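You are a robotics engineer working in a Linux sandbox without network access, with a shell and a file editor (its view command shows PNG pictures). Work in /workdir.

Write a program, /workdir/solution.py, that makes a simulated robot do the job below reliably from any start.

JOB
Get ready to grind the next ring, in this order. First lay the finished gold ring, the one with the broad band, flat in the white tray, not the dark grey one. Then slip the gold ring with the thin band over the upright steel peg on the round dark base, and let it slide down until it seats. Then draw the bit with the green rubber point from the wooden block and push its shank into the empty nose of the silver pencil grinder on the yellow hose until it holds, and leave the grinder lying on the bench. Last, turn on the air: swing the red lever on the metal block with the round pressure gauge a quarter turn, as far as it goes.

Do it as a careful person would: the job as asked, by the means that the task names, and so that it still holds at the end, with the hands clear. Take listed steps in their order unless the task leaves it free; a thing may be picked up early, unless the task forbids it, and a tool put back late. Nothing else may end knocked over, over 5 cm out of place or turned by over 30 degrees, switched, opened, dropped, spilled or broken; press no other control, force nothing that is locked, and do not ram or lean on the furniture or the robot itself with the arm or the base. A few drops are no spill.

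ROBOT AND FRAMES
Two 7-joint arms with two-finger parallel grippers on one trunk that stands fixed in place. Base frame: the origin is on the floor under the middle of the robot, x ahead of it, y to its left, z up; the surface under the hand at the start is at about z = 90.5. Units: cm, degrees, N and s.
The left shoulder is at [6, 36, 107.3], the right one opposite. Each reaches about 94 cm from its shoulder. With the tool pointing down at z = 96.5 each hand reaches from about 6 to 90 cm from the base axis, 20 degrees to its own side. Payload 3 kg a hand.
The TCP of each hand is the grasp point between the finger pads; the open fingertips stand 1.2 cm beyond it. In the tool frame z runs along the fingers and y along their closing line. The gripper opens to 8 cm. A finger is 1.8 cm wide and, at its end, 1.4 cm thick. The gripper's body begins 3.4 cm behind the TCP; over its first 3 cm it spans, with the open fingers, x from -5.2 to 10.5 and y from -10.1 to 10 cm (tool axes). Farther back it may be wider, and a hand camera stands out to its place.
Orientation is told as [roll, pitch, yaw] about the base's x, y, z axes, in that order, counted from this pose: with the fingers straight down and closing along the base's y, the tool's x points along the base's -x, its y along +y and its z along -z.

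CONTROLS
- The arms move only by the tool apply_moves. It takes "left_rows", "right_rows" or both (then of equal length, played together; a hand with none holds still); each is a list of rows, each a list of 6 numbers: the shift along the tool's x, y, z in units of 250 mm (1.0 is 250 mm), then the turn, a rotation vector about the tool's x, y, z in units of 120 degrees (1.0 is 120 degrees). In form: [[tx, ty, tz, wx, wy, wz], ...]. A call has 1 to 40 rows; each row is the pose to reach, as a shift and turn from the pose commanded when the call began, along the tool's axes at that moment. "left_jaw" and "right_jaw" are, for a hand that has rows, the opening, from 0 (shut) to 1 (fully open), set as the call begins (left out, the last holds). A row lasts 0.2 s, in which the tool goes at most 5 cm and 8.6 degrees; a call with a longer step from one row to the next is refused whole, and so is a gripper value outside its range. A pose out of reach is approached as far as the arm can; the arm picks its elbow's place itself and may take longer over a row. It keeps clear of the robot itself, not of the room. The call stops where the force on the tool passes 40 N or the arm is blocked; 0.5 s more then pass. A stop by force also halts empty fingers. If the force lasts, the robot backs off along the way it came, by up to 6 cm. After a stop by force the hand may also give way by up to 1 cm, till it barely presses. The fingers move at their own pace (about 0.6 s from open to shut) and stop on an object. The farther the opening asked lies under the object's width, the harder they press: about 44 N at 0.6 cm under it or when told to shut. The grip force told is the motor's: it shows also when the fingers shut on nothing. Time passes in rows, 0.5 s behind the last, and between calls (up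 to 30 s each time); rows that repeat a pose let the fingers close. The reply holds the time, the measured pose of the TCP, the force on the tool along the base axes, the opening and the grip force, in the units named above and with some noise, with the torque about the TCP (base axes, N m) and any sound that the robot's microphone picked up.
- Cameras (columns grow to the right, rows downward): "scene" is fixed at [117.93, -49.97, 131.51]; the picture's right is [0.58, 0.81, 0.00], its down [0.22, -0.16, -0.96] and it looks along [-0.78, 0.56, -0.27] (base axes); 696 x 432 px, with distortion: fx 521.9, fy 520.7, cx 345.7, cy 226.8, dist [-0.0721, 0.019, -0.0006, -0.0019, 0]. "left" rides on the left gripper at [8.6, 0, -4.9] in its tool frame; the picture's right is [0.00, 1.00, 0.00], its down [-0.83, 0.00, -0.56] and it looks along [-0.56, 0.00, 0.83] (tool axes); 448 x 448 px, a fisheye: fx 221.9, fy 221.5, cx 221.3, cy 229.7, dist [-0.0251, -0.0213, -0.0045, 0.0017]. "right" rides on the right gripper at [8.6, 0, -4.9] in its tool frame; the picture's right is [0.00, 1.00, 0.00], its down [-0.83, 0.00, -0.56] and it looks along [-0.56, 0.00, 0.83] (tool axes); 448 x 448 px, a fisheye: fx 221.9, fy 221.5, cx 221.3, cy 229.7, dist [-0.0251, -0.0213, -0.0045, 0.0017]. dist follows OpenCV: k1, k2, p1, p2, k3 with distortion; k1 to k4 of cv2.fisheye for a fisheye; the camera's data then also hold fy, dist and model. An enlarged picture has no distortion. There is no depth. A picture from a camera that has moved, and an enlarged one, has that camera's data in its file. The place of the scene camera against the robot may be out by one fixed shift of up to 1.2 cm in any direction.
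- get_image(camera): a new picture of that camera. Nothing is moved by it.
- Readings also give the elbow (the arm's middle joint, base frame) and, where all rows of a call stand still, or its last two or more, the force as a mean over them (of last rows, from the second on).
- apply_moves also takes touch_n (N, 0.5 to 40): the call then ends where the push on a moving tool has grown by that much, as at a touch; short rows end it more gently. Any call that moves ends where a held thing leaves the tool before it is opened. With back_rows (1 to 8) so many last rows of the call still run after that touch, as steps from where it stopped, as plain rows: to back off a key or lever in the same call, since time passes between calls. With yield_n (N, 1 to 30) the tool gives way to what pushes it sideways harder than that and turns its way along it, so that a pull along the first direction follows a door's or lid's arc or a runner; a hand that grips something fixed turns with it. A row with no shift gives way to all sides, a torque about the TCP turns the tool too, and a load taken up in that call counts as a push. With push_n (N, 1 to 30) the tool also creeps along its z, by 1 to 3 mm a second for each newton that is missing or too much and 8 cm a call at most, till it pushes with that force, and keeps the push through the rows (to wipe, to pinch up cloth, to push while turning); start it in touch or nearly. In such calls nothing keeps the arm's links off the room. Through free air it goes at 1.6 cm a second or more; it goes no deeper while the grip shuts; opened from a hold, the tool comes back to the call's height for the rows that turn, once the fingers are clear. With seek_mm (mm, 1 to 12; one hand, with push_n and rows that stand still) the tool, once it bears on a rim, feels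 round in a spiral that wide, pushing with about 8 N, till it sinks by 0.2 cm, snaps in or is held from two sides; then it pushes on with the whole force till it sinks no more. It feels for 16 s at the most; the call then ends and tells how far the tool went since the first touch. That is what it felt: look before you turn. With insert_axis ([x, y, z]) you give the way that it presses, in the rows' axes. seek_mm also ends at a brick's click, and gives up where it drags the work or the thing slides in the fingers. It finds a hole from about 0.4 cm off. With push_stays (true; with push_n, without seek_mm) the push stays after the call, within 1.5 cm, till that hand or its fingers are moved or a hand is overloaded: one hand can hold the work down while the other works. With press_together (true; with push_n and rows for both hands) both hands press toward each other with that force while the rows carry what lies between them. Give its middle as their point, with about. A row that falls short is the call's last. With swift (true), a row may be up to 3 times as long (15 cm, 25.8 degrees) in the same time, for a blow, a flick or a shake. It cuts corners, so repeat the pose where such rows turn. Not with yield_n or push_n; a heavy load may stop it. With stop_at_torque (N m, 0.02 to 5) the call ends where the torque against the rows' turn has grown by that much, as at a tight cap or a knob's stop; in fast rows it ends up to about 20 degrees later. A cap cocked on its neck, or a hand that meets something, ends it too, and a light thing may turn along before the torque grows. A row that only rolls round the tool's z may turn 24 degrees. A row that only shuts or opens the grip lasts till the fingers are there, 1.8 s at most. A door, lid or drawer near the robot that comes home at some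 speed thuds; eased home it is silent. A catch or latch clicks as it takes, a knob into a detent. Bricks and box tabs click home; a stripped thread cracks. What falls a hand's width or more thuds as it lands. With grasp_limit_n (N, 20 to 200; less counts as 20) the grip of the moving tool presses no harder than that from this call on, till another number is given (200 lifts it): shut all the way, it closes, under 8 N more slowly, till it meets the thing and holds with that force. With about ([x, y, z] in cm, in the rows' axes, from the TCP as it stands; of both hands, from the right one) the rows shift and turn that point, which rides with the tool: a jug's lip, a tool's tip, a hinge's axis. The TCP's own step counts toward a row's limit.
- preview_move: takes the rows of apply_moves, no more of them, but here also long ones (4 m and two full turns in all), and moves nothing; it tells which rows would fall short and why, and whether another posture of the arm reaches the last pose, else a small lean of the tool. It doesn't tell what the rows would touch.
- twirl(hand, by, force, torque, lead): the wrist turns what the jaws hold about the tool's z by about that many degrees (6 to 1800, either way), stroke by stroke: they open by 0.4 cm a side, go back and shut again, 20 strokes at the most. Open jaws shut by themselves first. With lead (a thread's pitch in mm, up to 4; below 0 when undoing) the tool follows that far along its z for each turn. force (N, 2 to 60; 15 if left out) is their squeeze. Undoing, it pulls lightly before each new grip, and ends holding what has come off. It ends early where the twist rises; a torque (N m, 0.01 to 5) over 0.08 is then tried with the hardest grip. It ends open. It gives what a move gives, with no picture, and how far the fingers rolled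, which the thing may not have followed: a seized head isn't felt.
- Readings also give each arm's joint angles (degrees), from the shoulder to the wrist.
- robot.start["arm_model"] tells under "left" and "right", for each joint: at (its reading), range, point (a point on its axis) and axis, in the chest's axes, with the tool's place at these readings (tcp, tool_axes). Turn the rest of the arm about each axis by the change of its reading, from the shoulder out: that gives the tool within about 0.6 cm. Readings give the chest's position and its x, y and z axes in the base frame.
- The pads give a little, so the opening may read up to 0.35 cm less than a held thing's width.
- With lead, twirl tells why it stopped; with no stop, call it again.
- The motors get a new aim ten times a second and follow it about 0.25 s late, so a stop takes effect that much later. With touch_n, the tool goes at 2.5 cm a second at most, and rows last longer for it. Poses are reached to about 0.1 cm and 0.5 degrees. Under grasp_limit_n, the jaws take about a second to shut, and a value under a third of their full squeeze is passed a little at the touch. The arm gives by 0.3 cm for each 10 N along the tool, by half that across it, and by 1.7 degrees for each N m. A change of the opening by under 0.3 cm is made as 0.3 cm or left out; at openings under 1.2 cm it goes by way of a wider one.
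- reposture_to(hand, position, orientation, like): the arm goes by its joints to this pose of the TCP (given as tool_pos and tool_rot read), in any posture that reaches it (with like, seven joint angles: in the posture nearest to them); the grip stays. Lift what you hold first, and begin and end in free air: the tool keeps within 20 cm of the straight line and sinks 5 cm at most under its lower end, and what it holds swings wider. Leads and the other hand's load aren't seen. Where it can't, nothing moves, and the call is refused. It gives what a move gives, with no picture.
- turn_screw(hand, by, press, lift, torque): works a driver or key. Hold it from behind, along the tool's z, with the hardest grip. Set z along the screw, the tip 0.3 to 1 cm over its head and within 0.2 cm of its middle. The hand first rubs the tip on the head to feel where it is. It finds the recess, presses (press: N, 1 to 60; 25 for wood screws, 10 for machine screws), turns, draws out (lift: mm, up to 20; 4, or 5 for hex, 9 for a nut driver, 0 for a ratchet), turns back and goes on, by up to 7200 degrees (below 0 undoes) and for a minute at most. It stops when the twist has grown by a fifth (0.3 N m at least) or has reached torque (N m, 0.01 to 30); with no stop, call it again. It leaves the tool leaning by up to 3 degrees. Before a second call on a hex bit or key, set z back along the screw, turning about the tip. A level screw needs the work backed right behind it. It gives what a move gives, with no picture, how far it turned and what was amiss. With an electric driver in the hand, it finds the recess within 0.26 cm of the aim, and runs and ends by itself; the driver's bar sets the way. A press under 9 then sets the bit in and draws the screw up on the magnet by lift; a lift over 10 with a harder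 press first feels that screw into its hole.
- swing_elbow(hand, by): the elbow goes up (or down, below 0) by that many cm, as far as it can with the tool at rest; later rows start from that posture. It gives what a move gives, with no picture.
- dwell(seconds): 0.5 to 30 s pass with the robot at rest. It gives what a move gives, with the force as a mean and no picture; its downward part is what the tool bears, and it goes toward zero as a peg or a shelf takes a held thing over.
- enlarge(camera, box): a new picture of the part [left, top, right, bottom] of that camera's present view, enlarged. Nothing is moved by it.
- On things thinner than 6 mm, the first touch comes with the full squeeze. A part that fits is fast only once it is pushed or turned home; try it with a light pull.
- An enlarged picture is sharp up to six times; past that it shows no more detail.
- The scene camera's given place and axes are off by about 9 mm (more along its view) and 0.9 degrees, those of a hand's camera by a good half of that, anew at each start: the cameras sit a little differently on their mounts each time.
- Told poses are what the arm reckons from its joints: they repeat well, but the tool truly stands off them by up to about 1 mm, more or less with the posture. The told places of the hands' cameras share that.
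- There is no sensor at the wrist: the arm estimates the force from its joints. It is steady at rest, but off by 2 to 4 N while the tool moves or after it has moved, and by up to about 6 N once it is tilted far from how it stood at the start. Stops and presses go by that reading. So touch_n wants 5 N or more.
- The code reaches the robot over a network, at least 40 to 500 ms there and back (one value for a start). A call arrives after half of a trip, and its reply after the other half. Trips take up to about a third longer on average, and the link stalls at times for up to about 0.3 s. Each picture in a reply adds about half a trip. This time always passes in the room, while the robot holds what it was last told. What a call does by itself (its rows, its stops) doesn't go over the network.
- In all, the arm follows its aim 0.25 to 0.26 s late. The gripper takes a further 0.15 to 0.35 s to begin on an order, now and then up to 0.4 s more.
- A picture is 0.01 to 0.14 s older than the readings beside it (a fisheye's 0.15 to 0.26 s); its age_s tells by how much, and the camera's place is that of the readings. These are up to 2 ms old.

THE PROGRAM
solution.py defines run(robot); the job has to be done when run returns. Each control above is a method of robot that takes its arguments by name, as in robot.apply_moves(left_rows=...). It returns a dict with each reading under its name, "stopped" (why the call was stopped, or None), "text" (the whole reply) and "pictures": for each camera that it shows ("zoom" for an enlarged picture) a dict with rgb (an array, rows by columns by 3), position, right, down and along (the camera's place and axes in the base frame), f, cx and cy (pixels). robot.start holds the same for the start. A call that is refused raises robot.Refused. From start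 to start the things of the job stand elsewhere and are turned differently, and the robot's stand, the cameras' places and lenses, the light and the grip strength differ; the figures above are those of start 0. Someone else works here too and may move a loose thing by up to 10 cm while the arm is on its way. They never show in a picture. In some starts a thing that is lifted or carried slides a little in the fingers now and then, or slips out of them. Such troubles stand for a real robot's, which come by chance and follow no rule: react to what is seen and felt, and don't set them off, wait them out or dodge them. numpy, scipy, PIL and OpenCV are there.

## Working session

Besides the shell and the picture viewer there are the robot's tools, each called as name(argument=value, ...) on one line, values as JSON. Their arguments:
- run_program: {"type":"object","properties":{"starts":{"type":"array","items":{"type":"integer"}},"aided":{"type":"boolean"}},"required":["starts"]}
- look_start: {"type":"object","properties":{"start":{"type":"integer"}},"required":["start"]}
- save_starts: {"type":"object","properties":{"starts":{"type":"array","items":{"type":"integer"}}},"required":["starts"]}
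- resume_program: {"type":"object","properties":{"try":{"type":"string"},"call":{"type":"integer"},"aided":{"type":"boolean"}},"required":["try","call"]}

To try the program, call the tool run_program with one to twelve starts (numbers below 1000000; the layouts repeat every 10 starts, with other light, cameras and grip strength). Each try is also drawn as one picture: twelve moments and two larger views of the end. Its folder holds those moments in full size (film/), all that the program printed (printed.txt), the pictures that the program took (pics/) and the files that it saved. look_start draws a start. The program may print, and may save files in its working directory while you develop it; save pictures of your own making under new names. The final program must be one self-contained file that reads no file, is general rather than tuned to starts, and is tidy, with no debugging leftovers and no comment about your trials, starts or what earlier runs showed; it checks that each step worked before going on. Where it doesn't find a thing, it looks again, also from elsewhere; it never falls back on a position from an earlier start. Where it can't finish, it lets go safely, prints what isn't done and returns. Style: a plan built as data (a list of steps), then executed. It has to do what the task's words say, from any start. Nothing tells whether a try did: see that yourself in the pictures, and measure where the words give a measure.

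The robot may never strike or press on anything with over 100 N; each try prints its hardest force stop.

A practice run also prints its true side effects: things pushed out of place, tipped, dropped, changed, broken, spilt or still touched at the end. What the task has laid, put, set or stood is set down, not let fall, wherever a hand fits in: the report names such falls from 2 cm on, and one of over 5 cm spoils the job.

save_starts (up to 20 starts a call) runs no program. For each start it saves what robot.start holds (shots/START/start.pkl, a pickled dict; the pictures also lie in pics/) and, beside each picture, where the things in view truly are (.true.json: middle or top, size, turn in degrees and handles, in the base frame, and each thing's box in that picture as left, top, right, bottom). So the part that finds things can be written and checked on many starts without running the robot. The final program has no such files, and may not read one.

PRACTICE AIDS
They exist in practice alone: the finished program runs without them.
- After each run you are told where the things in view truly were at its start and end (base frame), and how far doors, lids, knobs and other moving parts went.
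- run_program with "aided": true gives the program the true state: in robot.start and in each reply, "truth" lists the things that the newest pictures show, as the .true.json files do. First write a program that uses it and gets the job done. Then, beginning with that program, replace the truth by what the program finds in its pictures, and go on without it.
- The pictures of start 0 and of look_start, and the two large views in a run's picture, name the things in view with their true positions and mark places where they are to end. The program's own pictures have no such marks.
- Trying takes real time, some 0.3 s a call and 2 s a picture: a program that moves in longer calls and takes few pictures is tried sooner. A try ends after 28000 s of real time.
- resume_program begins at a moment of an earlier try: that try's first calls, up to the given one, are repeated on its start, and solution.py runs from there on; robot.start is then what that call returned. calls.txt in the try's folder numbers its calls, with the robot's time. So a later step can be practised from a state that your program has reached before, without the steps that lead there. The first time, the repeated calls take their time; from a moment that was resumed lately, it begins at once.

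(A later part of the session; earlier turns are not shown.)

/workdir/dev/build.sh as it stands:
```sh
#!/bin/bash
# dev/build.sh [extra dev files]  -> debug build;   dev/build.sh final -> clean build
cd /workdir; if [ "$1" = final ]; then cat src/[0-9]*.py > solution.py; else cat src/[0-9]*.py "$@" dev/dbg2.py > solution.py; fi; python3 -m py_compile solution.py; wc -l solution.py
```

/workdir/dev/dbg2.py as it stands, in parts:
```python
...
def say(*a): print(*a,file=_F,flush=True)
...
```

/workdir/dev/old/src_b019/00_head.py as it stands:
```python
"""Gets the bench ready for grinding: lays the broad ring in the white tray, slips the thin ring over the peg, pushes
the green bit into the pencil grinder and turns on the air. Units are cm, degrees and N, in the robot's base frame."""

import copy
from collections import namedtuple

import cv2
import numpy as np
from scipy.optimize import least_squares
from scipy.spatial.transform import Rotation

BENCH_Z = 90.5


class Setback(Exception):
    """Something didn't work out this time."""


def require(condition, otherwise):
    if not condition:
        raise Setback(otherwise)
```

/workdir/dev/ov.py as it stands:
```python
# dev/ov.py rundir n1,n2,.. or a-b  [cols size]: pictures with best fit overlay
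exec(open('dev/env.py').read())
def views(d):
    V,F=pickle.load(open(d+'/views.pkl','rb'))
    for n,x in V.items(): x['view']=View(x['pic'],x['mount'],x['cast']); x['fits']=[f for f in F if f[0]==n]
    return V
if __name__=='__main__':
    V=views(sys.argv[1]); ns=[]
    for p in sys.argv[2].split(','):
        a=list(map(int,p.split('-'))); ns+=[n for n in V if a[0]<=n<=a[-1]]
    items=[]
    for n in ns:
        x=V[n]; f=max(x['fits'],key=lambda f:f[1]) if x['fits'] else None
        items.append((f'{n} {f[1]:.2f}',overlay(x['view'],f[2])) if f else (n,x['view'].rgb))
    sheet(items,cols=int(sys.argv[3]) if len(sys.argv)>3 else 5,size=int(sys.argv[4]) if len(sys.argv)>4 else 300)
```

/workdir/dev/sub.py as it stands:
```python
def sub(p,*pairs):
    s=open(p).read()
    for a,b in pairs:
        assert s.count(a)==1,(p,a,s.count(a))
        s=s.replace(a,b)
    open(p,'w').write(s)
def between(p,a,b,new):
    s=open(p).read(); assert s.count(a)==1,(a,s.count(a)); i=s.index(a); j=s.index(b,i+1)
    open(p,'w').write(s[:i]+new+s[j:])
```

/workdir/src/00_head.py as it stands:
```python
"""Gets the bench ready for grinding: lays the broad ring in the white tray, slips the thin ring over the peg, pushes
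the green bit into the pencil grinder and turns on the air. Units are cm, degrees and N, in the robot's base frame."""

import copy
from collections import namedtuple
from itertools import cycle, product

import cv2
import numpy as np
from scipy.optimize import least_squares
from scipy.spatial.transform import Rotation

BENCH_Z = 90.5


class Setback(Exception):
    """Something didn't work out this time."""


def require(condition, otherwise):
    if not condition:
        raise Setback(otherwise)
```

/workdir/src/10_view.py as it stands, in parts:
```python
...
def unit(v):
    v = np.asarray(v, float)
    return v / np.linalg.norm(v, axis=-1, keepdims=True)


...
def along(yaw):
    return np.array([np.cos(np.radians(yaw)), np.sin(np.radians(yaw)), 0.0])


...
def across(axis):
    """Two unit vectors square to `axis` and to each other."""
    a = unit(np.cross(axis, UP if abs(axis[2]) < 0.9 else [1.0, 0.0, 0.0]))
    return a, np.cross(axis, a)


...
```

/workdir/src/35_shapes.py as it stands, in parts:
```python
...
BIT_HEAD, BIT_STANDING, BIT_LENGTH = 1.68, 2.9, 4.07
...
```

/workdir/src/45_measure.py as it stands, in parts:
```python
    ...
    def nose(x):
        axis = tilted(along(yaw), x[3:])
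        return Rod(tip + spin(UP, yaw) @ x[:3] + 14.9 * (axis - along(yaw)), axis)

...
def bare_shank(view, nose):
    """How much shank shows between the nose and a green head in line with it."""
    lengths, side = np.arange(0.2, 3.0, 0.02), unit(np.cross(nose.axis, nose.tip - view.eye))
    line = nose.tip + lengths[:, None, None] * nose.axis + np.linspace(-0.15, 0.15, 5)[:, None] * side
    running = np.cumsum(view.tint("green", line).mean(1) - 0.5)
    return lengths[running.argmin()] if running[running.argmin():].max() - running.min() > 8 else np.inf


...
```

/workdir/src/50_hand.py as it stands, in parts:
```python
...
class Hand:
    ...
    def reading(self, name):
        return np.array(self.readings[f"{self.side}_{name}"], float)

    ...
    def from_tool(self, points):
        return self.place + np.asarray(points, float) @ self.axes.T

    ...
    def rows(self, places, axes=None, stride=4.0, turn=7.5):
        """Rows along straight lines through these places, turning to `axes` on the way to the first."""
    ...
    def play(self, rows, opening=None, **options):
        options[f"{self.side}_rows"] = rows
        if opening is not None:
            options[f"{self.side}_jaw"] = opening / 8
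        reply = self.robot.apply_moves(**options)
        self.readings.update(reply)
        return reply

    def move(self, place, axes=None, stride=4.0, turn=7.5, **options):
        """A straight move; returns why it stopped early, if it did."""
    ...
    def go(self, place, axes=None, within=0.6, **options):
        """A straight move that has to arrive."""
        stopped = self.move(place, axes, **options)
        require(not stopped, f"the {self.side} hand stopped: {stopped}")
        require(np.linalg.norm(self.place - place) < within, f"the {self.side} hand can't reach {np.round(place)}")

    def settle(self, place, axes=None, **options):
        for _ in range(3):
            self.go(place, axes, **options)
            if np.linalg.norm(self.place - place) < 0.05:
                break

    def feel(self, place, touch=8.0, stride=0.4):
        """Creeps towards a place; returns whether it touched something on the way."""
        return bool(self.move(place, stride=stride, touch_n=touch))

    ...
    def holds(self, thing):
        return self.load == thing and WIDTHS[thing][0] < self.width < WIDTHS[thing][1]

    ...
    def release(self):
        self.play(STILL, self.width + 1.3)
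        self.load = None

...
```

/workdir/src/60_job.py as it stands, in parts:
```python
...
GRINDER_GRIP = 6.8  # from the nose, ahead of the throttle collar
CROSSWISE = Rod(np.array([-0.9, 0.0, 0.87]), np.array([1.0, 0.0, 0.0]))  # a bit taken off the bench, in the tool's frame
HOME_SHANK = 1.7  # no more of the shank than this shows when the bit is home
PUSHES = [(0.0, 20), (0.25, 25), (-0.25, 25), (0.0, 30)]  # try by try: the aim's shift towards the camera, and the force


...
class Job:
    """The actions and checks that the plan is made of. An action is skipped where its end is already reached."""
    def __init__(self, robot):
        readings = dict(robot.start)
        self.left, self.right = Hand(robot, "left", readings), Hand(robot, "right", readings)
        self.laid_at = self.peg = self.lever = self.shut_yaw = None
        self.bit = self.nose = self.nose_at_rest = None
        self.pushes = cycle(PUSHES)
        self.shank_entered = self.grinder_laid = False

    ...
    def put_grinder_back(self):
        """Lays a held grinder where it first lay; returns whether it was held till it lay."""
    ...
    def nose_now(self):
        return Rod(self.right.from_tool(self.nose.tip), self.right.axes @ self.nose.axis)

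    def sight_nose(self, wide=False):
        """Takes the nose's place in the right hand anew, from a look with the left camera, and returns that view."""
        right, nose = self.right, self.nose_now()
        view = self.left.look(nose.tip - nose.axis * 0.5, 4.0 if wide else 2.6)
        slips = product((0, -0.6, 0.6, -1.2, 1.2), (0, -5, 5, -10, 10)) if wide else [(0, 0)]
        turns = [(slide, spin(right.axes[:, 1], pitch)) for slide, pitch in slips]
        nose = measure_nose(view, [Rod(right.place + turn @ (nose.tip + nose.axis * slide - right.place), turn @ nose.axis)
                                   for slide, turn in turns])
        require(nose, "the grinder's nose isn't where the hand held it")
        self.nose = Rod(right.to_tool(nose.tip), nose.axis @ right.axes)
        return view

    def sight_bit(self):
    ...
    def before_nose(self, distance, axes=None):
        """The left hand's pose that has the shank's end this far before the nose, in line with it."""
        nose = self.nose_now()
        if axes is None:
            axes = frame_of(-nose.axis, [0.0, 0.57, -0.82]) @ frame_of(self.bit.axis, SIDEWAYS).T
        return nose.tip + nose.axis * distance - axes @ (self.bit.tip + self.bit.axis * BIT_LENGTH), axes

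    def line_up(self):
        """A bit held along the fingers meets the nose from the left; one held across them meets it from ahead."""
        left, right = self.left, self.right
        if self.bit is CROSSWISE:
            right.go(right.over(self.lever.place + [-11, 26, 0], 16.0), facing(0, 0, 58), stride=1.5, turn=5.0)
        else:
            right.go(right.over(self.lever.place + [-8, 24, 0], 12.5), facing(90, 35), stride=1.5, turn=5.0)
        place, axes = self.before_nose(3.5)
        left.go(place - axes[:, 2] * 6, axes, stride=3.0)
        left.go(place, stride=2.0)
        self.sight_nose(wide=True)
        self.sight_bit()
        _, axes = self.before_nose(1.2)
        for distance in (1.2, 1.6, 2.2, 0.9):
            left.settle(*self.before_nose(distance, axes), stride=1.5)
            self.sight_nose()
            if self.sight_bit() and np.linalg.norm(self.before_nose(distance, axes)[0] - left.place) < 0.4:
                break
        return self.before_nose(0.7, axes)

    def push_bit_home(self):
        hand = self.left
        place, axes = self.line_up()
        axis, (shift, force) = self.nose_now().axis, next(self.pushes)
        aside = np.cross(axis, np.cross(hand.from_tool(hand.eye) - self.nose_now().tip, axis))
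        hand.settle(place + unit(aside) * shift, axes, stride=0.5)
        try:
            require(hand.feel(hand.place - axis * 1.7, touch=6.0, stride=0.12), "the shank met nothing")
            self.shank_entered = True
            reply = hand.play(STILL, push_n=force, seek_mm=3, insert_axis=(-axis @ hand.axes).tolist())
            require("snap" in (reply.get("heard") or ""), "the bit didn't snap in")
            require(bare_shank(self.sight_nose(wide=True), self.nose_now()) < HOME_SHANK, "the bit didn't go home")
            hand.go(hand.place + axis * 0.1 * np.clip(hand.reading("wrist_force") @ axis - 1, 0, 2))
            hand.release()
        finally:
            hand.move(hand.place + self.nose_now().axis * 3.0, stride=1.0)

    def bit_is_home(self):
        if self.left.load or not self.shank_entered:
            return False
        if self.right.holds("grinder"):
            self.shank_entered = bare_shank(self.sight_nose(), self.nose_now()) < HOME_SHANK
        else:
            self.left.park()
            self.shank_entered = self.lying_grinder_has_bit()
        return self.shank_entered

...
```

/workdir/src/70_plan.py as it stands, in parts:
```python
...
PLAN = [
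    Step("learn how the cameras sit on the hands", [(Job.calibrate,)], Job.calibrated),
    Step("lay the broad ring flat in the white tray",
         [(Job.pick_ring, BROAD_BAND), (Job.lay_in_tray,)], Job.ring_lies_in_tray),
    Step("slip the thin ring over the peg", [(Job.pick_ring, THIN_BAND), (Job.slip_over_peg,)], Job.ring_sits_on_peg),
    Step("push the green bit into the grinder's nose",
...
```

```bash
cd /workdir && grep TEXT runs/025_start54/dbg.txt | sed -E 's/\| (right|left)_(joint|elbow|tool|wrist|width|gripper)[^|]*//g' | cut -c1-900; grep -E '^(140|156|170|183) ' runs/025_start54/dbg.txt | cut -c120-500; python3 dev/ov.py runs/025_start54 133-137,145-151,162-167,176-184 6 300
```

```text
   TEXT time_s: 275.2 | left_mean force: [-0.51, 4.33, 4.16] | right_mean force: [0.72, -5.14, -6.82] | left joints allow a turn about the tool's z of: [170.0, -150.0] | the left tool went since the first touch: [0.02, -0.26, -0.26] | chest position: [-0.0, -0.02, 107.29] | chest axes: [[1.0, 0.0, 0.0], [0.0, 1.0, 0.0001], [0.0, -0. ['stopped', 'text', 'time_s', 'the left tool went since the first touch', 'chest position', 'chest axes', 'pictures']
   TEXT time_s: 312.4 | left_mean force: [-0.46, 5.12, 4.41] | right_mean force: [0.8, -5.77, -6.63] | left joints allow a turn about the tool's z of: [170.0, -150.0] | the left tool went since the first touch: [-0.05, -1.68, -1.21] | chest position: [0.03, -0.04, 107.29] | chest axes: [[1.0, -0.0001, -0.0003], [0.0001, 1.0, 0.0002],  ['stopped', 'text', 'time_s', 'the left tool went since the first touch', 'chest position', 'chest axes', 'stopped in row 3 (left hand)', 'pictures']
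   TEXT time_s: 344.9 | left_mean force: [-0.06, 11.61, 9.56] | right_mean force: [0.08, -11.35, -11.66] | left joints allow a turn about the tool's z of: [170.0, -150.0] | the left tool went since the first touch: [0.43, -3.04, -2.21] | chest position: [0.03, -0.03, 107.29] | chest axes: [[1.0, 0.0, -0.0003], [0.0, 1.0, 0.0002], [0.0003,  ['stopped', 'text', 'time_s', 'the left tool went since the first touch', 'chest position', 'chest axes', 'stopped in row 3 (left hand)', 'pictures']
   TEXT time_s: 372.0 | left_mean force: [-0.98, 12.1, 10.66] | right_mean force: [0.67, -12.22, -12.51] | left joints allow a turn about the tool's z of: [160.0, -240.0] | the left tool went since the first touch: [0.05, -4.48, -3.48] | chest position: [0.01, -0.01, 107.29] | chest axes: [[1.0, 0.0, 0.0], [0.0, 1.0, 0.0], [0.0, 0. ['stopped', 'text', 'time_s', 'the left tool went since the first touch', 'chest position', 'chest axes', 'heard', 'stopped in row 3 (left hand)', 'pictures']
.6, 17.6] F[0.2, 3.6, 5.7] w0.54   t 275.2
.1, 19.8] F[-0.3, -1.6, -2.4] w0.54 stopped in row 3 (left hand): it sank and bears again, or is held from two sides; the commanded pose is now the measured one  t 312.4
4.0, 17.9] F[0.4, -1.5, 0.8] w0.54 stopped in row 3 (left hand): it sank and bears again, or is held from two sides; the commanded pose is now the measured one  t 344.9
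9.3, 26.3] F[0.2, -2.2, -0.4] w0.54 stopped in row 3 (left hand): it sank and bears again, or is held from two sides; the commanded pose is now the measured one snap t 372.0
```

View /workdir/v/a.png

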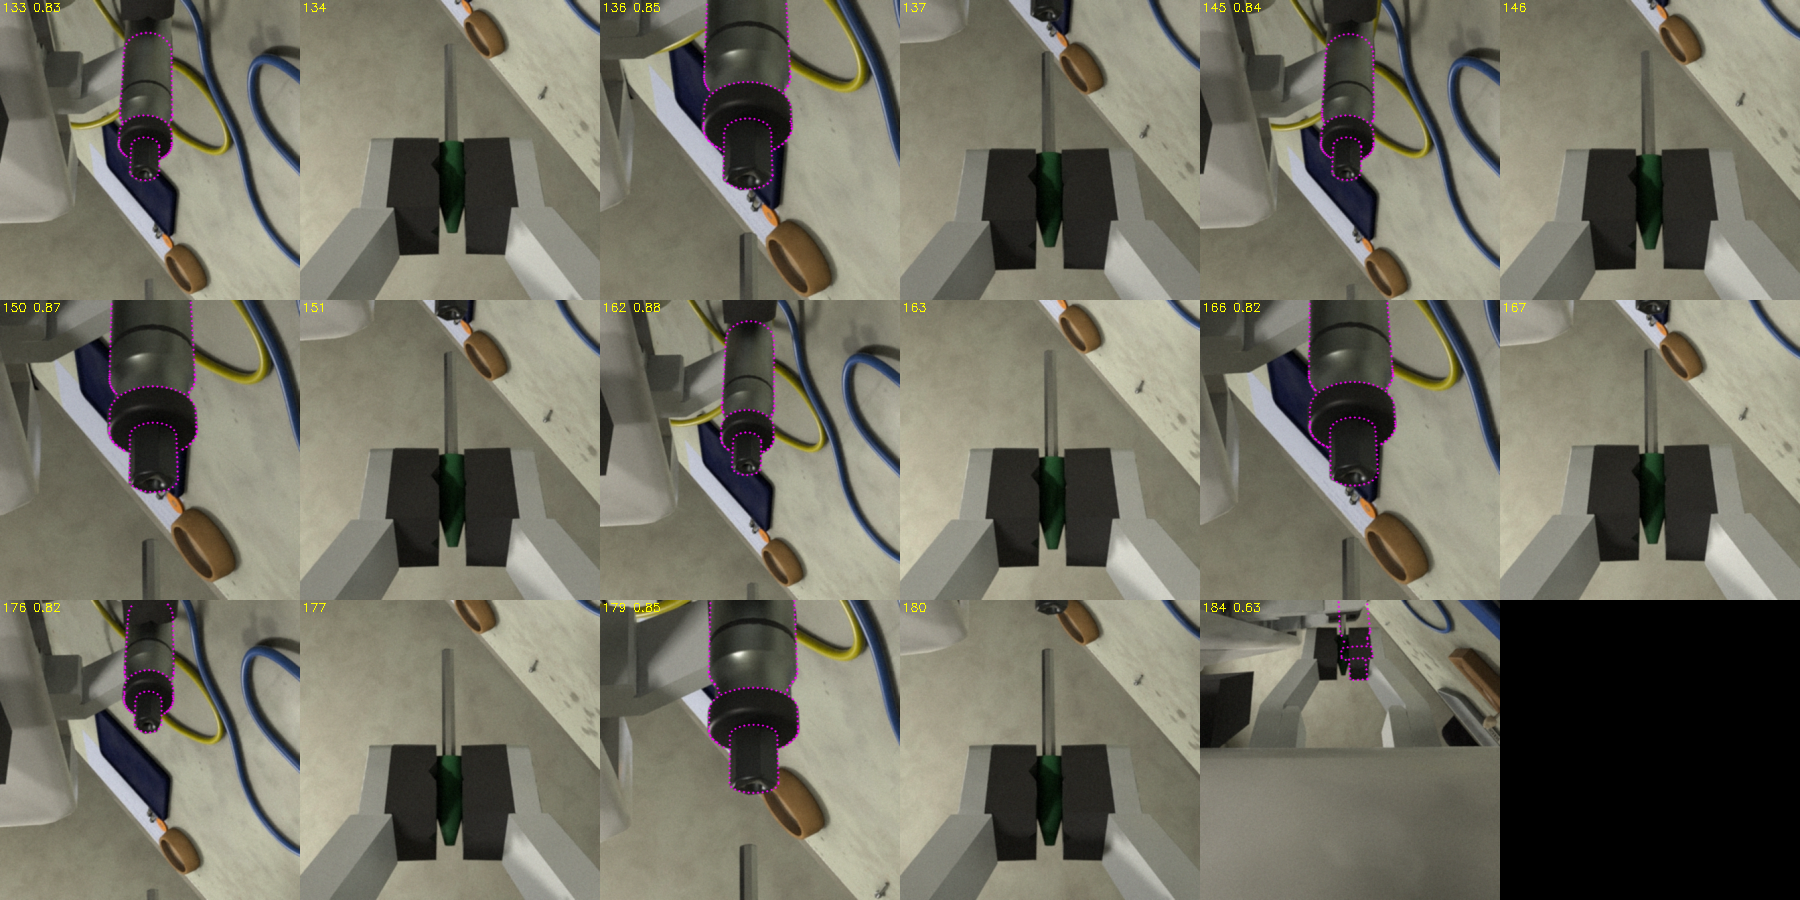

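```bash
cd /workdir && cat > dev/t_push.py <<'E'
import glob,re,sys,numpy as np
def vec(s,k=0): return np.array(eval(re.findall(r'\[[-\d., e]+\]',s)[k]))
for d in sorted(glob.glob(sys.argv[1])):
    try: L=open(d+'/dbg.txt').read().split('\n')
    except: continue
    for i,l in enumerate(L):
        if 'seek_mm' in l and 'TEXT' not in l:
            mv=[q for q in L[:i] if re.match(r'\d+ L ',q)]
            a,b=vec(mv[-2].split('}')[1]),vec(mv[-1].split('}')[1]); c=vec(l.split('}')[1]); ax=-np.array([0,.81,.59])
            t0=float(mv[-1].split(' t ')[-1]); t1=float(l.split(' t ')[-1]); T=L[i+1] if 'TEXT' in L[i+1] else ''
            g=re.findall(r'(left|right)_gripper_force: ([\d.]+)',T)
            why=l.split('w0.')[-1][2:].strip(); why=re.sub(r'stopped in row 3 \(left hand\): |; the commanded.*one| t [\d.]+','',why)
            noses=[(k,q) for k,q in enumerate(L) if 'measure_nose (' in q]; nb=[q for k,q in noses if k<i][-1]; na=[q for k,q in noses if k>i]
            f=lambda q:np.array(list(map(float,re.findall(r'-?\d+\.\d*',q.split('measure_nose')[1]))))[:3]
            print(d[5:],'feel %.2f'%np.linalg.norm(b-a),'seek %.2f side %.2f'%((c-b)@ax,c[0]-b[0]),'dt %.1f'%(t1-t0),[x[1] for x in g],'nose',np.round(f(na[0])-f(nb),2) if na else '',why[:70])
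E
python3 dev/t_push.py 'runs/0[12][2569]*'
```

```text
Traceback (most recent call last):
  File "/workdir/dev/t_push.py", line 9, in <module>
    a,b=vec(mv[-2].split('}')[1]),vec(mv[-1].split('}')[1]); c=vec(l.split('}')[1]); ax=-np.array([0,.81,.59])
            ~~^^^^
IndexError: list index out of range
```

```bash
cd /workdir && sed -i "s/            a,b=vec(mv/            if len(mv)<2: continue\n            a,b=vec(mv/" dev/t_push.py && python3 dev/t_push.py 'runs/0[12][2569]*'; head -5 runs/025_start54/calls.txt | cut -c1-300;  grep -n seek runs/025_start54/calls.txt | cut -c1-600
```

```text
015_start30 feel 1.30 seek 1.49 side 0.18 dt 4.7 [] nose [ 0.29 -0.86 -0.71] it sank and bears again, or is held from two sides snap
016_start32 feel 1.36 seek 1.81 side 0.30 dt 5.1 [] nose [ 0.36 -0.87 -0.79] it sank and bears again, or is held from two sides snap
016_start33 feel 1.19 seek 1.62 side 0.21 dt 4.4 [] nose [ 0.28 -0.76 -0.71] it sank and bears again, or is held from two sides snap
016_start34 feel 1.17 seek 1.56 side 0.17 dt 4.5 [] nose [ 0.19 -0.78 -0.63] it sank and bears again, or is held from two sides snap
016_start35 feel 1.18 seek 1.56 side 0.16 dt 4.2 [] nose [ 0.24 -0.82 -0.67] it sank and bears again, or is held from two sides snap
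016_start36 feel 0.97 seek 1.84 side 0.24 dt 4.3 [] nose [ 0.23 -0.83 -0.67] it sank and bears again, or is held from two sides snap
016_start37 feel 1.09 seek 1.46 side 0.18 dt 4.3 [] nose [ 0.18 -0.72 -0.51] it sank and bears again, or is held from two sides snap
016_start38 feel 1.24 seek 1.44 side 0.14 dt 4.1 [] nose [ 0.26 -0.78 -0.64] it sank and bears again, or is held from two sides snap
016_start39 feel 1.16 seek 1.49 side 0.10 dt 4.1 [] nose [ 0.22 -0.8  -0.57] it sank and bears again, or is held from two sides snap
019_start42 feel 1.19 seek -0.45 side -1.36 dt 4.4 ['44.0', '43.9'] nose [-0.76  0.44 -0.06] it sank and bears again, or is held from two sides snap
022_start46 feel 0.84 seek 1.93 side -0.15 dt 15.7 ['39.8', '39.4'] nose [-0.05 -0.26  0.09] it sank and bears again, or is held from two sides 
022_start46 feel 0.80 seek 0.99 side 0.32 dt 4.0 ['40.1', '40.2'] nose [-0.04  0.14  0.13] it sank and bears again, or is held from two sides 
022_start46 feel 0.88 seek 2.12 side 0.37 dt 13.4 ['40.0', '40.1'] nose [ 0.34 -0.98 -0.78] it sank and bears again, or is held from two sides snap
022_start48 feel 0.73 seek 1.81 side 0.42 dt 9.9 ['26.1', '26.0'] nose [-0.01 -0.12  0.  ] it sank and bears again, or is held from two sides 
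022_start48 feel 0.75 seek 2.56 side 0.12 dt 5.8 ['26.4', '25.4'] nose [ 0.18 -1.28 -0.86] it sank and bears again, or is held from two sides snap
022_start49 feel 1.18 seek 1.58 side 0.18 dt 4.6 ['28.0', '28.1'] nose [ 0.18 -0.89 -0.62] it sank and bears again, or is held from two sides snap
022_start50 feel 1.11 seek 1.61 side 0.19 dt 4.6 ['38.4', '37.7'] nose [ 0.23 -0.77 -0.73] it sank and bears again, or is held from two sides snap
022_start51 feel 0.89 seek 2.72 side 0.20 dt 6.4 ['24.9', '24.8'] nose [ 0.24 -1.35 -0.95] it sank and bears again, or is held from two sides snap
022_start52 feel 1.16 seek 2.31 side 0.21 dt 5.3 ['22.9', '23.0'] nose [ 0.2  -1.04 -0.79] it sank and bears again, or is held from two sides snap
022_start53 feel 1.15 seek 1.88 side 0.17 dt 4.9 ['20.7', '21.4'] nose [ 0.23 -0.79 -0.65] it sank and bears again, or is held from two sides snap
025_start54 feel 1.31 seek 0.66 side 0.14 dt 17.4 ['38.0', '38.0'] nose [ 0.13 -0.21 -0.08] t 275.2
025_start54 feel 0.92 seek 2.28 side 0.00 dt 15.5 ['37.8', '38.1'] nose [-0.11 -0.27 -0.05] it sank and bears again, or is held from two sides 
025_start54 feel 0.84 seek 3.95 side 0.47 dt 13.6 ['37.5', '37.9'] nose [ 0.15 -1.7  -1.15] it sank and bears again, or is held from two sides 
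025_start54 feel 1.19 seek 5.96 side 0.11 dt 8.6 ['38.1', '37.9'] nose [ 1.27 -1.09 -1.78] it sank and bears again, or is held from two sides snap
025_start55 feel 1.14 seek 1.48 side 0.23 dt 4.5 ['43.0', '42.7'] nose [ 0.4  -0.89 -0.71] it sank and bears again, or is held from two sides snap
025_start56 feel 1.33 seek 1.48 side 0.21 dt 4.4 ['44.2', '43.7'] nose [ 0.38 -0.9  -0.75] it sank and bears again, or is held from two sides snap
025_start57 feel 1.13 seek 1.37 side 0.11 dt 4.3 ['23.8', '24.3'] nose [ 0.11 -0.66 -0.49] it sank and bears again, or is held from two sides snap
025_start58 feel 1.28 seek 1.44 side 0.14 dt 4.2 ['27.0', '27.2'] nose [ 0.21 -0.78 -0.6 ] it sank and bears again, or is held from two sides snap
025_start59 feel 1.16 seek 1.43 side 0.14 dt 4.1 ['35.7', '35.4'] nose [ 0.25 -0.72 -0.59] it sank and bears again, or is held from two sides snap
025_start60 feel 1.22 seek 1.56 side 0.20 dt 4.2 ['37.4', '37.0'] nose [ 0.21 -0.85 -0.74] it sank and bears again, or is held from two sides snap
025_start61 feel 1.12 seek 1.47 side 0.18 dt 4.8 ['30.2', '29.5'] nose [ 0.21 -0.71 -0.58] it sank and bears again, or is held from two sides snap
025_start62 feel 1.14 seek 1.60 side 0.26 dt 4.3 ['31.0', '30.6'] nose [ 0.31 -0.82 -0.61] it sank and bears again, or is held from two sides snap
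025_start63 feel 1.25 seek 1.52 side 0.17 dt 4.3 ['38.0', '38.1'] nose [ 0.25 -0.92 -0.77] it sank and bears again, or is held from two sides snap
1 1.6 s apply_moves
2 4.0 s apply_moves
3 7.1 s apply_moves
4 7.5 s enlarge
5 10.1 s apply_moves
```

```bash
cd /workdir && cat > dev/x_probe.py <<'E'


# ---- dev: probe the nose at offsets, then push plainly
def _depth(job):
    n=job.nose_now(); return float((n.tip-job.left.from_tool(job.bit.tip+job.bit.axis*BIT_LENGTH))@n.axis)
def _probe(job):
    hand=job.left
    place,axes=job.line_up(); axis=job.nose_now().axis
    a=unit(np.cross(axis,np.cross(hand.from_tool(hand.eye)-job.nose_now().tip,axis))); b=np.cross(axis,a)
    for u,v in [(0,0),(.1,0),(-.1,0),(0,.1),(0,-.1),(.2,0),(-.2,0),(0,.2),(0,-.2),(.3,0),(-.3,0),(0,0)]:
        p,_=job.before_nose(0.5,axes); hand.settle(p+a*u+b*v,axes,stride=0.5); s=hand.place
        t=hand.feel(hand.place-axis*1.7,touch=6.0,stride=0.12)
        e=hand.from_tool(job.bit.tip+job.bit.axis*BIT_LENGTH)-job.nose_now().tip
        print('probe',u,v,'depth %.2f'%_depth(job),'lat %.2f %.2f'%(e@a,e@b),'went %.2f'%np.linalg.norm(hand.place-s),t)
        if (u,v)==(-.3,0):
            hand.move(hand.place+axis*1.8,stride=0.6); old=job.bit,job.nose; job.sight_nose(); job.sight_bit(); print('bit',old[0],job.bit,'nose',old[1].tip,job.nose.tip)
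        elif (u,v)!=(0,0) or not hasattr(job,'second'): job.second=1; hand.move(hand.place+axis*1.0,stride=0.6)
    r=hand.play(hand.rows([hand.place-axis*2.6],stride=0.1),touch_n=20)
    print('push',r.get('heard'),r['stopped'],'depth %.2f'%_depth(job),hand.reading('wrist_force'),job.right.reading('wrist_force'),hand.reading('gripper_force'))
    v=job.sight_nose(wide=True); print('bare',bare_shank(v,job.nose_now()),'depth %.2f'%_depth(job))
    job.shank_entered=True; hand.release(); hand.move(hand.place+axis*3,stride=1.0)
del PLAN[-1],PLAN[1:3]
PLAN[1].actions[-1]=(_probe,)
TRIES=1
E
dev/build.sh dev/x_probe.py
```

```text
1548 solution.py
```

run_program(starts=[54,53,51], aided=true)

```text
start 54: the program ran to its end; ended at 115 s after 67 calls; force stops 0; side effects: none; picture: runs/026_start54/film.png
truly, at the start (base frame, cm): broad cast ring middle [48.1, 15.8, 90.8], turned -10.0 degrees; white ring tray top [51.1, 47.1, 90.8], turned -98.0 degrees; rough ring middle [41.5, 20.6, 90.7], turned -155.0 degrees; steel ring peg top [48.7, -8.0, 94.4], turned 92.0 degrees; pencil air grinder middle [62.5, -10.2, 91.5], turned 80.0 degrees; red air cock middle [69.0, -33.7, 96.7], turned to 0.0 degrees (shut 0.0, open 90.0); steel ring peg middle [48.7, -8.0, 94.7], turned 92.0 degrees; knurled throttle collar middle [60.2, -10.1, 91.4], turned to 0.0 degrees (shut 0.0, open 90.0); yellow grinder hose middle [71.3, -21.8, 91.8]; blow gun trigger middle [67.2, -1.3, 91.4], turned to -0.0 degrees (shut 0.0, open 14.0); blue blow gun middle [69.6, 1.5, 91.4], turned 90.0 degrees; blue blow gun hose middle [76.8, -9.8, 91.0]; wooden ring stick middle [66.8, 26.0, 91.6], turned 94.0 degrees; cotton polishing mop middle [71.0, -50.5,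 102.0], turned to 0.0 degrees (shut 0.0, open 360.0); white ring tray middle [51.1, 47.1, 91.3], turned -98.0 degrees
truly, at the end (base frame, cm): broad cast ring middle [48.1, 15.8, 90.8], turned -10.0 degrees; white ring tray top [51.1, 47.1, 90.8], turned -98.0 degrees; rough ring middle [41.5, 20.6, 90.7], turned -155.0 degrees; steel ring peg top [48.7, -8.0, 94.4], turned 92.0 degrees; pencil air grinder middle [62.5, -10.2, 91.5], turned 80.0 degrees; red air cock middle [69.0, -33.7, 96.7], turned to 0.0 degrees (shut 0.0, open 90.0); white ring tray middle [51.1, 47.1, 91.3], turned -98.0 degrees; wooden ring stick middle [66.8, 26.0, 91.6], turned 94.0 degrees; vice jaw middle [38.2, -62.0, 97.5], slid to -0.0 (shut 0.0, open 8.0); yellow polishing cloth middle [75.2, 40.3, 90.6], its own corners [[84.0, 31.8, 90.6], [83.6, 48.6, 90.7], [66.9, 48.4, 90.8], [67.2, 31.7, 90.6]], 100% lying open; red rouge bar middle [75.0, 19.0, 91.6], turned 100.0 degrees; vice screw bar middle [30.7, -62.0, 95.1], turned to -0.0 degrees (shut 0.0, open 200.0); cotton polishing mop middle [71.0, -50.5, 102.0], turned to 0.0 degrees (shut 0.0, open 360.0); white felt bob middle [81.1, 10.3, 93.5], turned 92.0 degrees; press ram middle [88.0, 56.0, 104.2], slid to 0.0 (shut 0.0, open 4.2); blow gun trigger middle [67.2, -1.3, 91.4], turned to -0.0 degrees (shut 0.0, open 14.0)
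truly, parts that move: red air cock turns from 0 (shut) to 90 (open) degrees: 0 at the start, 0 to 0 on the way, 0 at the end; knurled throttle collar turns from 0 (shut) to 90 (open) degrees: 0 at the start, 0 to 0 on the way, 0 at the end; blow gun trigger turns from 0 (shut) to 14 (open) degrees: -0 at the start, -0 to -0 on the way, -0 at the end; cotton polishing mop turns from 0 (shut) to 360 (open) degrees: 0 at the start, 0 to 0 on the way, 0 at the end; vice jaw slides from 0 (shut) to 80 (open) mm: -0 at the start, -0 to -0 on the way, -0 at the end; vice screw bar turns from 0 (shut) to 200 (open) degrees: -0 at the start, -0 to -0 on the way, -0 at the end; press ram slides from 0 (shut) to 42 (open) mm: 0 at the start, 0 to 0 on the way, 0 at the end; bench scale tare button slides from 0 (shut) to 2 (open) mm: -0 at the start, -0 to -0 on the way, -0 at the end
Setback while trying to push the green bit into the grinder's nose: the left hand stopped: stopped in row 5 (left hand): the held thing left the tool; the commanded pose is now the measured one
Not done: push the green bit into the grinder's nose; leave the grinder lying on the bench

start 53: the program ran to its end; ended at 292 s after 157 calls; force stops 0; side effects: none; picture: runs/026_start53/film.png
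truly, at the start (base frame, cm): broad cast ring middle [43.7, 10.6, 90.8], turned -29.0 degrees; white ring tray top [43.1, 42.1, 90.8], turned 48.0 degrees; rough ring middle [52.9, 9.2, 90.7], turned -98.0 degrees; steel ring peg top [55.0, 22.5, 94.4], turned -154.0 degrees; pencil air grinder middle [62.5, -0.2, 91.5], turned 80.0 degrees; red air cock middle [69.0, -23.8, 96.7], turned to 0.0 degrees (shut 0.0, open 90.0); steel ring peg middle [55.0, 22.5, 94.7], turned -154.0 degrees; cotton polishing mop middle [71.0, -40.6, 102.0], turned to 0.0 degrees (shut 0.0, open 360.0); wooden ring stick middle [66.8, 36.0, 91.6], turned 94.0 degrees; white ring tray middle [43.1, 42.1, 91.3], turned 48.0 degrees; knurled throttle collar middle [60.2, -0.1, 91.4], turned to 0.0 degrees (shut 0.0, open 90.0); yellow grinder hose middle [71.2, -11.8, 91.8]; blow gun trigger middle [67.2, 8.7, 91.4], turned to -0.0 degrees (shut 0.0, open 14.0); red rouge bar middle [75.0, 29.0, 91.6], turned 100.0 degrees; blue blow gun middle [69.6, 11.5, 91.4], turned 90.0 degrees; white felt bob middle [81.0, 20.0, 93.5], turned 90.0 degrees
truly, at the end (base frame, cm): broad cast ring middle [43.7, 10.6, 90.8], turned -29.0 degrees; white ring tray top [43.1, 42.1, 90.8], turned 48.0 degrees; rough ring middle [52.9, 9.2, 90.7], turned -98.0 degrees; steel ring peg top [55.0, 22.5, 94.4], turned -154.0 degrees; pencil air grinder middle [62.7, 0.2, 91.5], turned 79.0 degrees; red air cock middle [69.0, -23.8, 96.7], turned to 0.0 degrees (shut 0.0, open 90.0); steel ring peg middle [55.0, 22.5, 94.7], turned -154.0 degrees; white ring tray middle [43.1, 42.1, 91.3], turned 48.0 degrees; wooden ring stick middle [66.8, 36.0, 91.6], turned 94.0 degrees; vice jaw middle [38.2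, -52.0, 97.5], slid to -0.0 (shut 0.0, open 8.0); vice screw bar middle [30.7, -52.0, 95.1], turned to -0.0 degrees (shut 0.0, open 200.0); red rouge bar middle [75.0, 29.0, 91.6], turned 100.0 degrees; cotton polishing mop middle [71.0, -40.6, 102.0], turned to 0.0 degrees (shut 0.0, open 360.0); yellow polishing cloth middle [75.2, 50.2, 90.6], its own corners [[84.0, 41.8, 90.6], [83.6, 58.5, 90.7], [66.9, 58.3, 90.8], [67.2, 41.7, 90.6]], 100% lying open; blow gun trigger middle [67.2, 8.6, 91.4], turned to -0.0 degrees (shut 0.0, open 14.0); white felt bob middle [81.1, 20.1, 93.5], turned 91.0 degrees
truly, parts that move: red air cock turns from 0 (shut) to 90 (open) degrees: 0 at the start, 0 to 0 on the way, 0 at the end; cotton polishing mop turns from 0 (shut) to 360 (open) degrees: 0 at the start, 0 to 0 on the way, 0 at the end; knurled throttle collar turns from 0 (shut) to 90 (open) degrees: 0 at the start, 0 to 0 on the way, 0 at the end; blow gun trigger turns from 0 (shut) to 14 (open) degrees: -0 at the start, -0 to -0 on the way, -0 at the end; vice jaw slides from 0 (shut) to 80 (open) mm: -0 at the start, -0 to -0 on the way, -0 at the end; vice screw bar turns from 0 (shut) to 200 (open) degrees: -0 at the start, -0 to -0 on the way, -0 at the end
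probe 0 0 depth 0.46 lat -0.04 0.05 went 1.27 False
probe 0.1 0 depth -0.01 lat 0.15 0.04 went 0.70 True
probe -0.1 0 depth 0.36 lat -0.02 -0.03 went 1.09 True
probe 0 0.1 depth 0.47 lat -0.02 0.06 went 1.24 True
probe 0 -0.1 depth -0.05 lat 0.01 -0.15 went 0.61 True
probe 0.2 0 depth -0.01 lat 0.20 -0.01 went 0.57 True
probe -0.2 0 depth 0.01 lat -0.20 0.04 went 0.72 True
probe 0 0.2 depth -0.01 lat 0.05 0.21 went 0.70 True
probe 0 -0.2 depth -0.02 lat 0.00 -0.14 went 0.78 True
probe 0.3 0 depth -0.03 lat 0.35 -0.08 went 0.83 True
probe -0.3 0 depth -0.01 lat -0.33 -0.01 went 0.72 True
bit Rod(tip=array([-0.22,  0.02, -0.69]), axis=array([0.34, 0.  , 0.94])) Rod(tip=array([-0.2 ,  0.04, -0.7 ]), axis=array([0.33, 0.  , 0.94])) nose [-6.62 -0.28  0.28] [-6.53 -0.33  0.28]
probe 0 0 depth 0.24 lat 0.01 -0.03 went 0.91 True
push snap None depth 1.05 [-0.5 11.5  7.8] [ -0.4 -13.3 -11.9] 21.1
bare 1.3199999999999994 depth 1.09
All done.

start 51: the program ran to its end; ended at 247 s after 151 calls; force stops 0; side effects: none; picture: runs/026_start51/film.png
truly, at the start (base frame, cm): broad cast ring middle [33.7, 30.2, 90.8], turned 93.0 degrees; white ring tray top [41.9, 50.5, 90.8], turned -162.0 degrees; rough ring middle [42.9, 15.4, 90.7], turned -112.0 degrees; steel ring peg top [38.4, 5.8, 94.4], turned -19.0 degrees; pencil air grinder middle [57.5, -0.2, 91.5], turned 80.0 degrees; red air cock middle [64.0, -23.8, 96.7], turned to 0.0 degrees (shut 0.0, open 90.0); cotton polishing mop middle [66.0, -40.6, 102.0], turned to 0.0 degrees (shut 0.0, open 360.0); yellow grinder hose middle [66.2, -11.8, 91.8]; knurled throttle collar middle [55.2, -0.1, 91.4], turned to 0.0 degrees (shut 0.0, open 90.0); blue blow gun hose middle [71.8, 0.2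, 91.0]; blow gun trigger middle [62.2, 8.7, 91.4], turned to -0.0 degrees (shut 0.0, open 14.0); steel ring peg middle [38.4, 5.8, 94.7], turned -19.0 degrees; blue blow gun middle [64.6, 11.5, 91.4], turned 90.0 degrees; wooden ring stick middle [61.8, 36.0, 91.6], turned 94.0 degrees
truly, at the end (base frame, cm): broad cast ring middle [33.7, 30.2, 90.8], turned 93.0 degrees; white ring tray top [41.9, 50.5, 90.8], turned -162.0 degrees; rough ring middle [42.9, 15.4, 90.7], turned -112.0 degrees; steel ring peg top [38.4, 5.8, 94.4], turned -19.0 degrees; pencil air grinder middle [57.5, 0.0, 91.5], turned 78.0 degrees; red air cock middle [64.0, -23.8, 96.7], turned to 0.0 degrees (shut 0.0, open 90.0); wooden ring stick middle [61.8, 36.0, 91.6], turned 94.0 degrees; red rouge bar middle [70.0, 29.0, 91.6], turned 100.0 degrees; vice jaw middle [33.2, -52.0, 97.5], slid to -0.0 (shut 0.0, open 8.0); white ring tray middle [41.9, 50.5, 91.3], turned -162.0 degrees; cotton polishing mop middle [66.0, -40.6, 102.0], turned to 0.0 degrees (shut 0.0, open 360.0); yellow polishing cloth middle [70.2, 50.2, 90.6], its own corners [[79.0, 41.8, 90.6], [78.6, 58.5, 90.7], [61.9, 58.3, 90.8], [62.2, 41.7, 90.6]], 100% lying open; vice screw bar middle [25.7, -52.0, 95.1], turned to -0.0 degrees (shut 0.0, open 200.0); white felt bob middle [76.0, 20.0, 93.5], turned 91.0 degrees; blow gun trigger middle [62.2, 8.7, 91.4], turned to -0.0 degrees (shut 0.0, open 14.0); blue blow gun middle [64.6, 11.5, 91.4], turned 90.0 degrees
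truly, parts that move: red air cock turns from 0 (shut) to 90 (open) degrees: 0 at the start, 0 to 0 on the way, 0 at the end; cotton polishing mop turns from 0 (shut) to 360 (open) degrees: 0 at the start, 0 to 0 on the way, 0 at the end; knurled throttle collar turns from 0 (shut) to 90 (open) degrees: 0 at the start, 0 to 0 on the way, 0 at the end; blow gun trigger turns from 0 (shut) to 14 (open) degrees: -0 at the start, -0 to -0 on the way, -0 at the end; vice jaw slides from 0 (shut) to 80 (open) mm: -0 at the start, -0 to -0 on the way, -0 at the end; vice screw bar turns from 0 (shut) to 200 (open) degrees: -0 at the start, -0 to -0 on the way, -0 at the end
probe 0 0 depth 0.15 lat -0.03 0.05 went 0.82 True
probe 0.1 0 depth -0.09 lat 0.11 0.05 went 0.60 True
probe -0.1 0 depth -0.09 lat -0.14 -0.09 went 0.61 True
probe 0 0.1 depth 0.29 lat 0.00 0.01 went 0.97 True
probe 0 -0.1 depth -0.13 lat 0.05 -0.14 went 0.57 True
probe 0.2 0 depth -0.13 lat 0.22 0.02 went 0.59 True
probe -0.2 0 depth -0.12 lat -0.22 0.09 went 0.53 True
probe 0 0.2 depth -0.14 lat 0.00 0.21 went 0.58 True
probe 0 -0.2 depth -0.13 lat -0.02 -0.24 went 0.59 True
probe 0.3 0 depth -0.10 lat 0.36 0.12 went 0.75 True
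probe -0.3 0 depth -0.15 lat -0.20 -0.03 went 0.58 True
bit Rod(tip=array([-0.3 ,  0.04, -0.66]), axis=array([0.37, 0.  , 0.93])) Rod(tip=array([-0.29,  0.02, -0.68]), axis=array([0.38, 0.  , 0.93])) nose [-6.69 -0.01  0.28] [-6.71 -0.02  0.26]
probe 0 0 depth 0.24 lat 0.08 0.01 went 0.86 True
push snap None depth 1.37 [-1.1 14.8  9.6] [  0.7 -12.5  -7.9] 24.9
bare 1.3199999999999994 depth 1.10
All done.
```

```bash
cd /workdir && python3 - <<'E'
exec(open('dev/sub.py').read())
p='src/60_job.py'
sub(p,('''PUSHES = [(0.0, 20), (0.25, 25), (-0.25, 25), (0.0, 30)]  # try by try: the aim's shift towards the camera, and the force
''','''# Where the shank feels for the bore, by distance and heading from the middle of the nose.
PROBES = [(0, 0), *product([0.17], range(0, 360, 60)), (0, 0), *product([0.33], range(0, 360, 36))]
'''),
('''        self.pushes = cycle(PUSHES)
''','''        self.last_depth = 0.0
'''),
('''(0, -0.6, 0.6, -1.2, 1.2), (0''','''(0, -0.6, 0.6, -1.2, 1.2, -1.8), (0'''),
('''        require(nose, "the grinder's nose isn't where the hand held it")
''','''        if nose is None:
            self.put_grinder_back()
            raise Setback("the grinder's nose isn't where the hand held it")
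'''),
('''        self.sight_nose(wide=True)
        self.sight_bit()
''','''        self.sight_nose(wide=True)
        if np.linalg.norm(self.nose.tip) < GRINDER_GRIP - 1.5:
            self.put_grinder_back()
            raise Setback("the grinder has slid back in the fingers")
        self.sight_bit()
'''),
('''        return self.before_nose(0.7, axes)
''','''        return axes
'''),
('bare_shank(self.sight_nose(), self.nose_now())','bare_shank(self.sight_nose(wide=True), self.nose_now())'))
between(p,'    def push_bit_home(self):','    def bit_is_home(self):','''    def find_bore(self, axes):
        """Touches the nose lightly, here and there, till the shank goes deeper than it did on the nose's face."""
        hand, axis = self.left, self.nose_now().axis
        for radius, yaw in PROBES:
            hand.settle(self.before_nose(0.5, axes)[0] + radius * along(yaw)[:2] @ across(axis), axes, stride=0.5)
            hand.feel(hand.place - axis * 1.7, touch=6.0, stride=0.12)
            depth = (self.before_nose(0.0, hand.axes)[0] - hand.place) @ axis
            require(depth < 0.75 and hand.holds("bit"), "the shank didn't meet the nose")
            face, self.last_depth = self.last_depth, depth
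            if depth > face + 0.14:
                return
            hand.go(hand.place + axis, stride=0.6)
        raise Setback("the shank doesn't find the bore")

    def push_bit_home(self):
        hand, axes = self.left, self.line_up()
        axis = self.nose_now().axis
        try:
            self.find_bore(axes)
            idle, self.shank_entered = hand.reading("wrist_force"), True
            reply = hand.play(hand.rows([hand.place - axis * 2.6], stride=0.1), touch_n=20)
            require("snap" in (reply.get("heard") or ""), "the bit didn't snap in")
            hand.move(hand.place + axis * GIVE * max((hand.reading("wrist_force") - idle) @ axis, 0), stride=0.5)
            hand.release()
        finally:
            hand.move(hand.place + axis * 3.0, stride=1.0)

''')
sub(p,('''HOME_SHANK = 1.7''','''GIVE = 0.08  # cm for each N with which the two hands press on each other
HOME_SHANK = 1.7'''))
sub('src/00_head.py',('from itertools import cycle, product','from itertools import product'))
E
cat > dev/x_bitonly.py <<'E'


# ---- dev: only the bit and the grinder; log the depths
_fb=Job.find_bore
def _fb2(job,axes):
    try: _fb(job,axes)
    finally: say('   DEPTH %.2f'%job.last_depth)
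Job.find_bore=_fb2
del PLAN[-1],PLAN[1:3]
E
dev/build.sh dev/x_bitonly.py
```

```text
1550 solution.py
```

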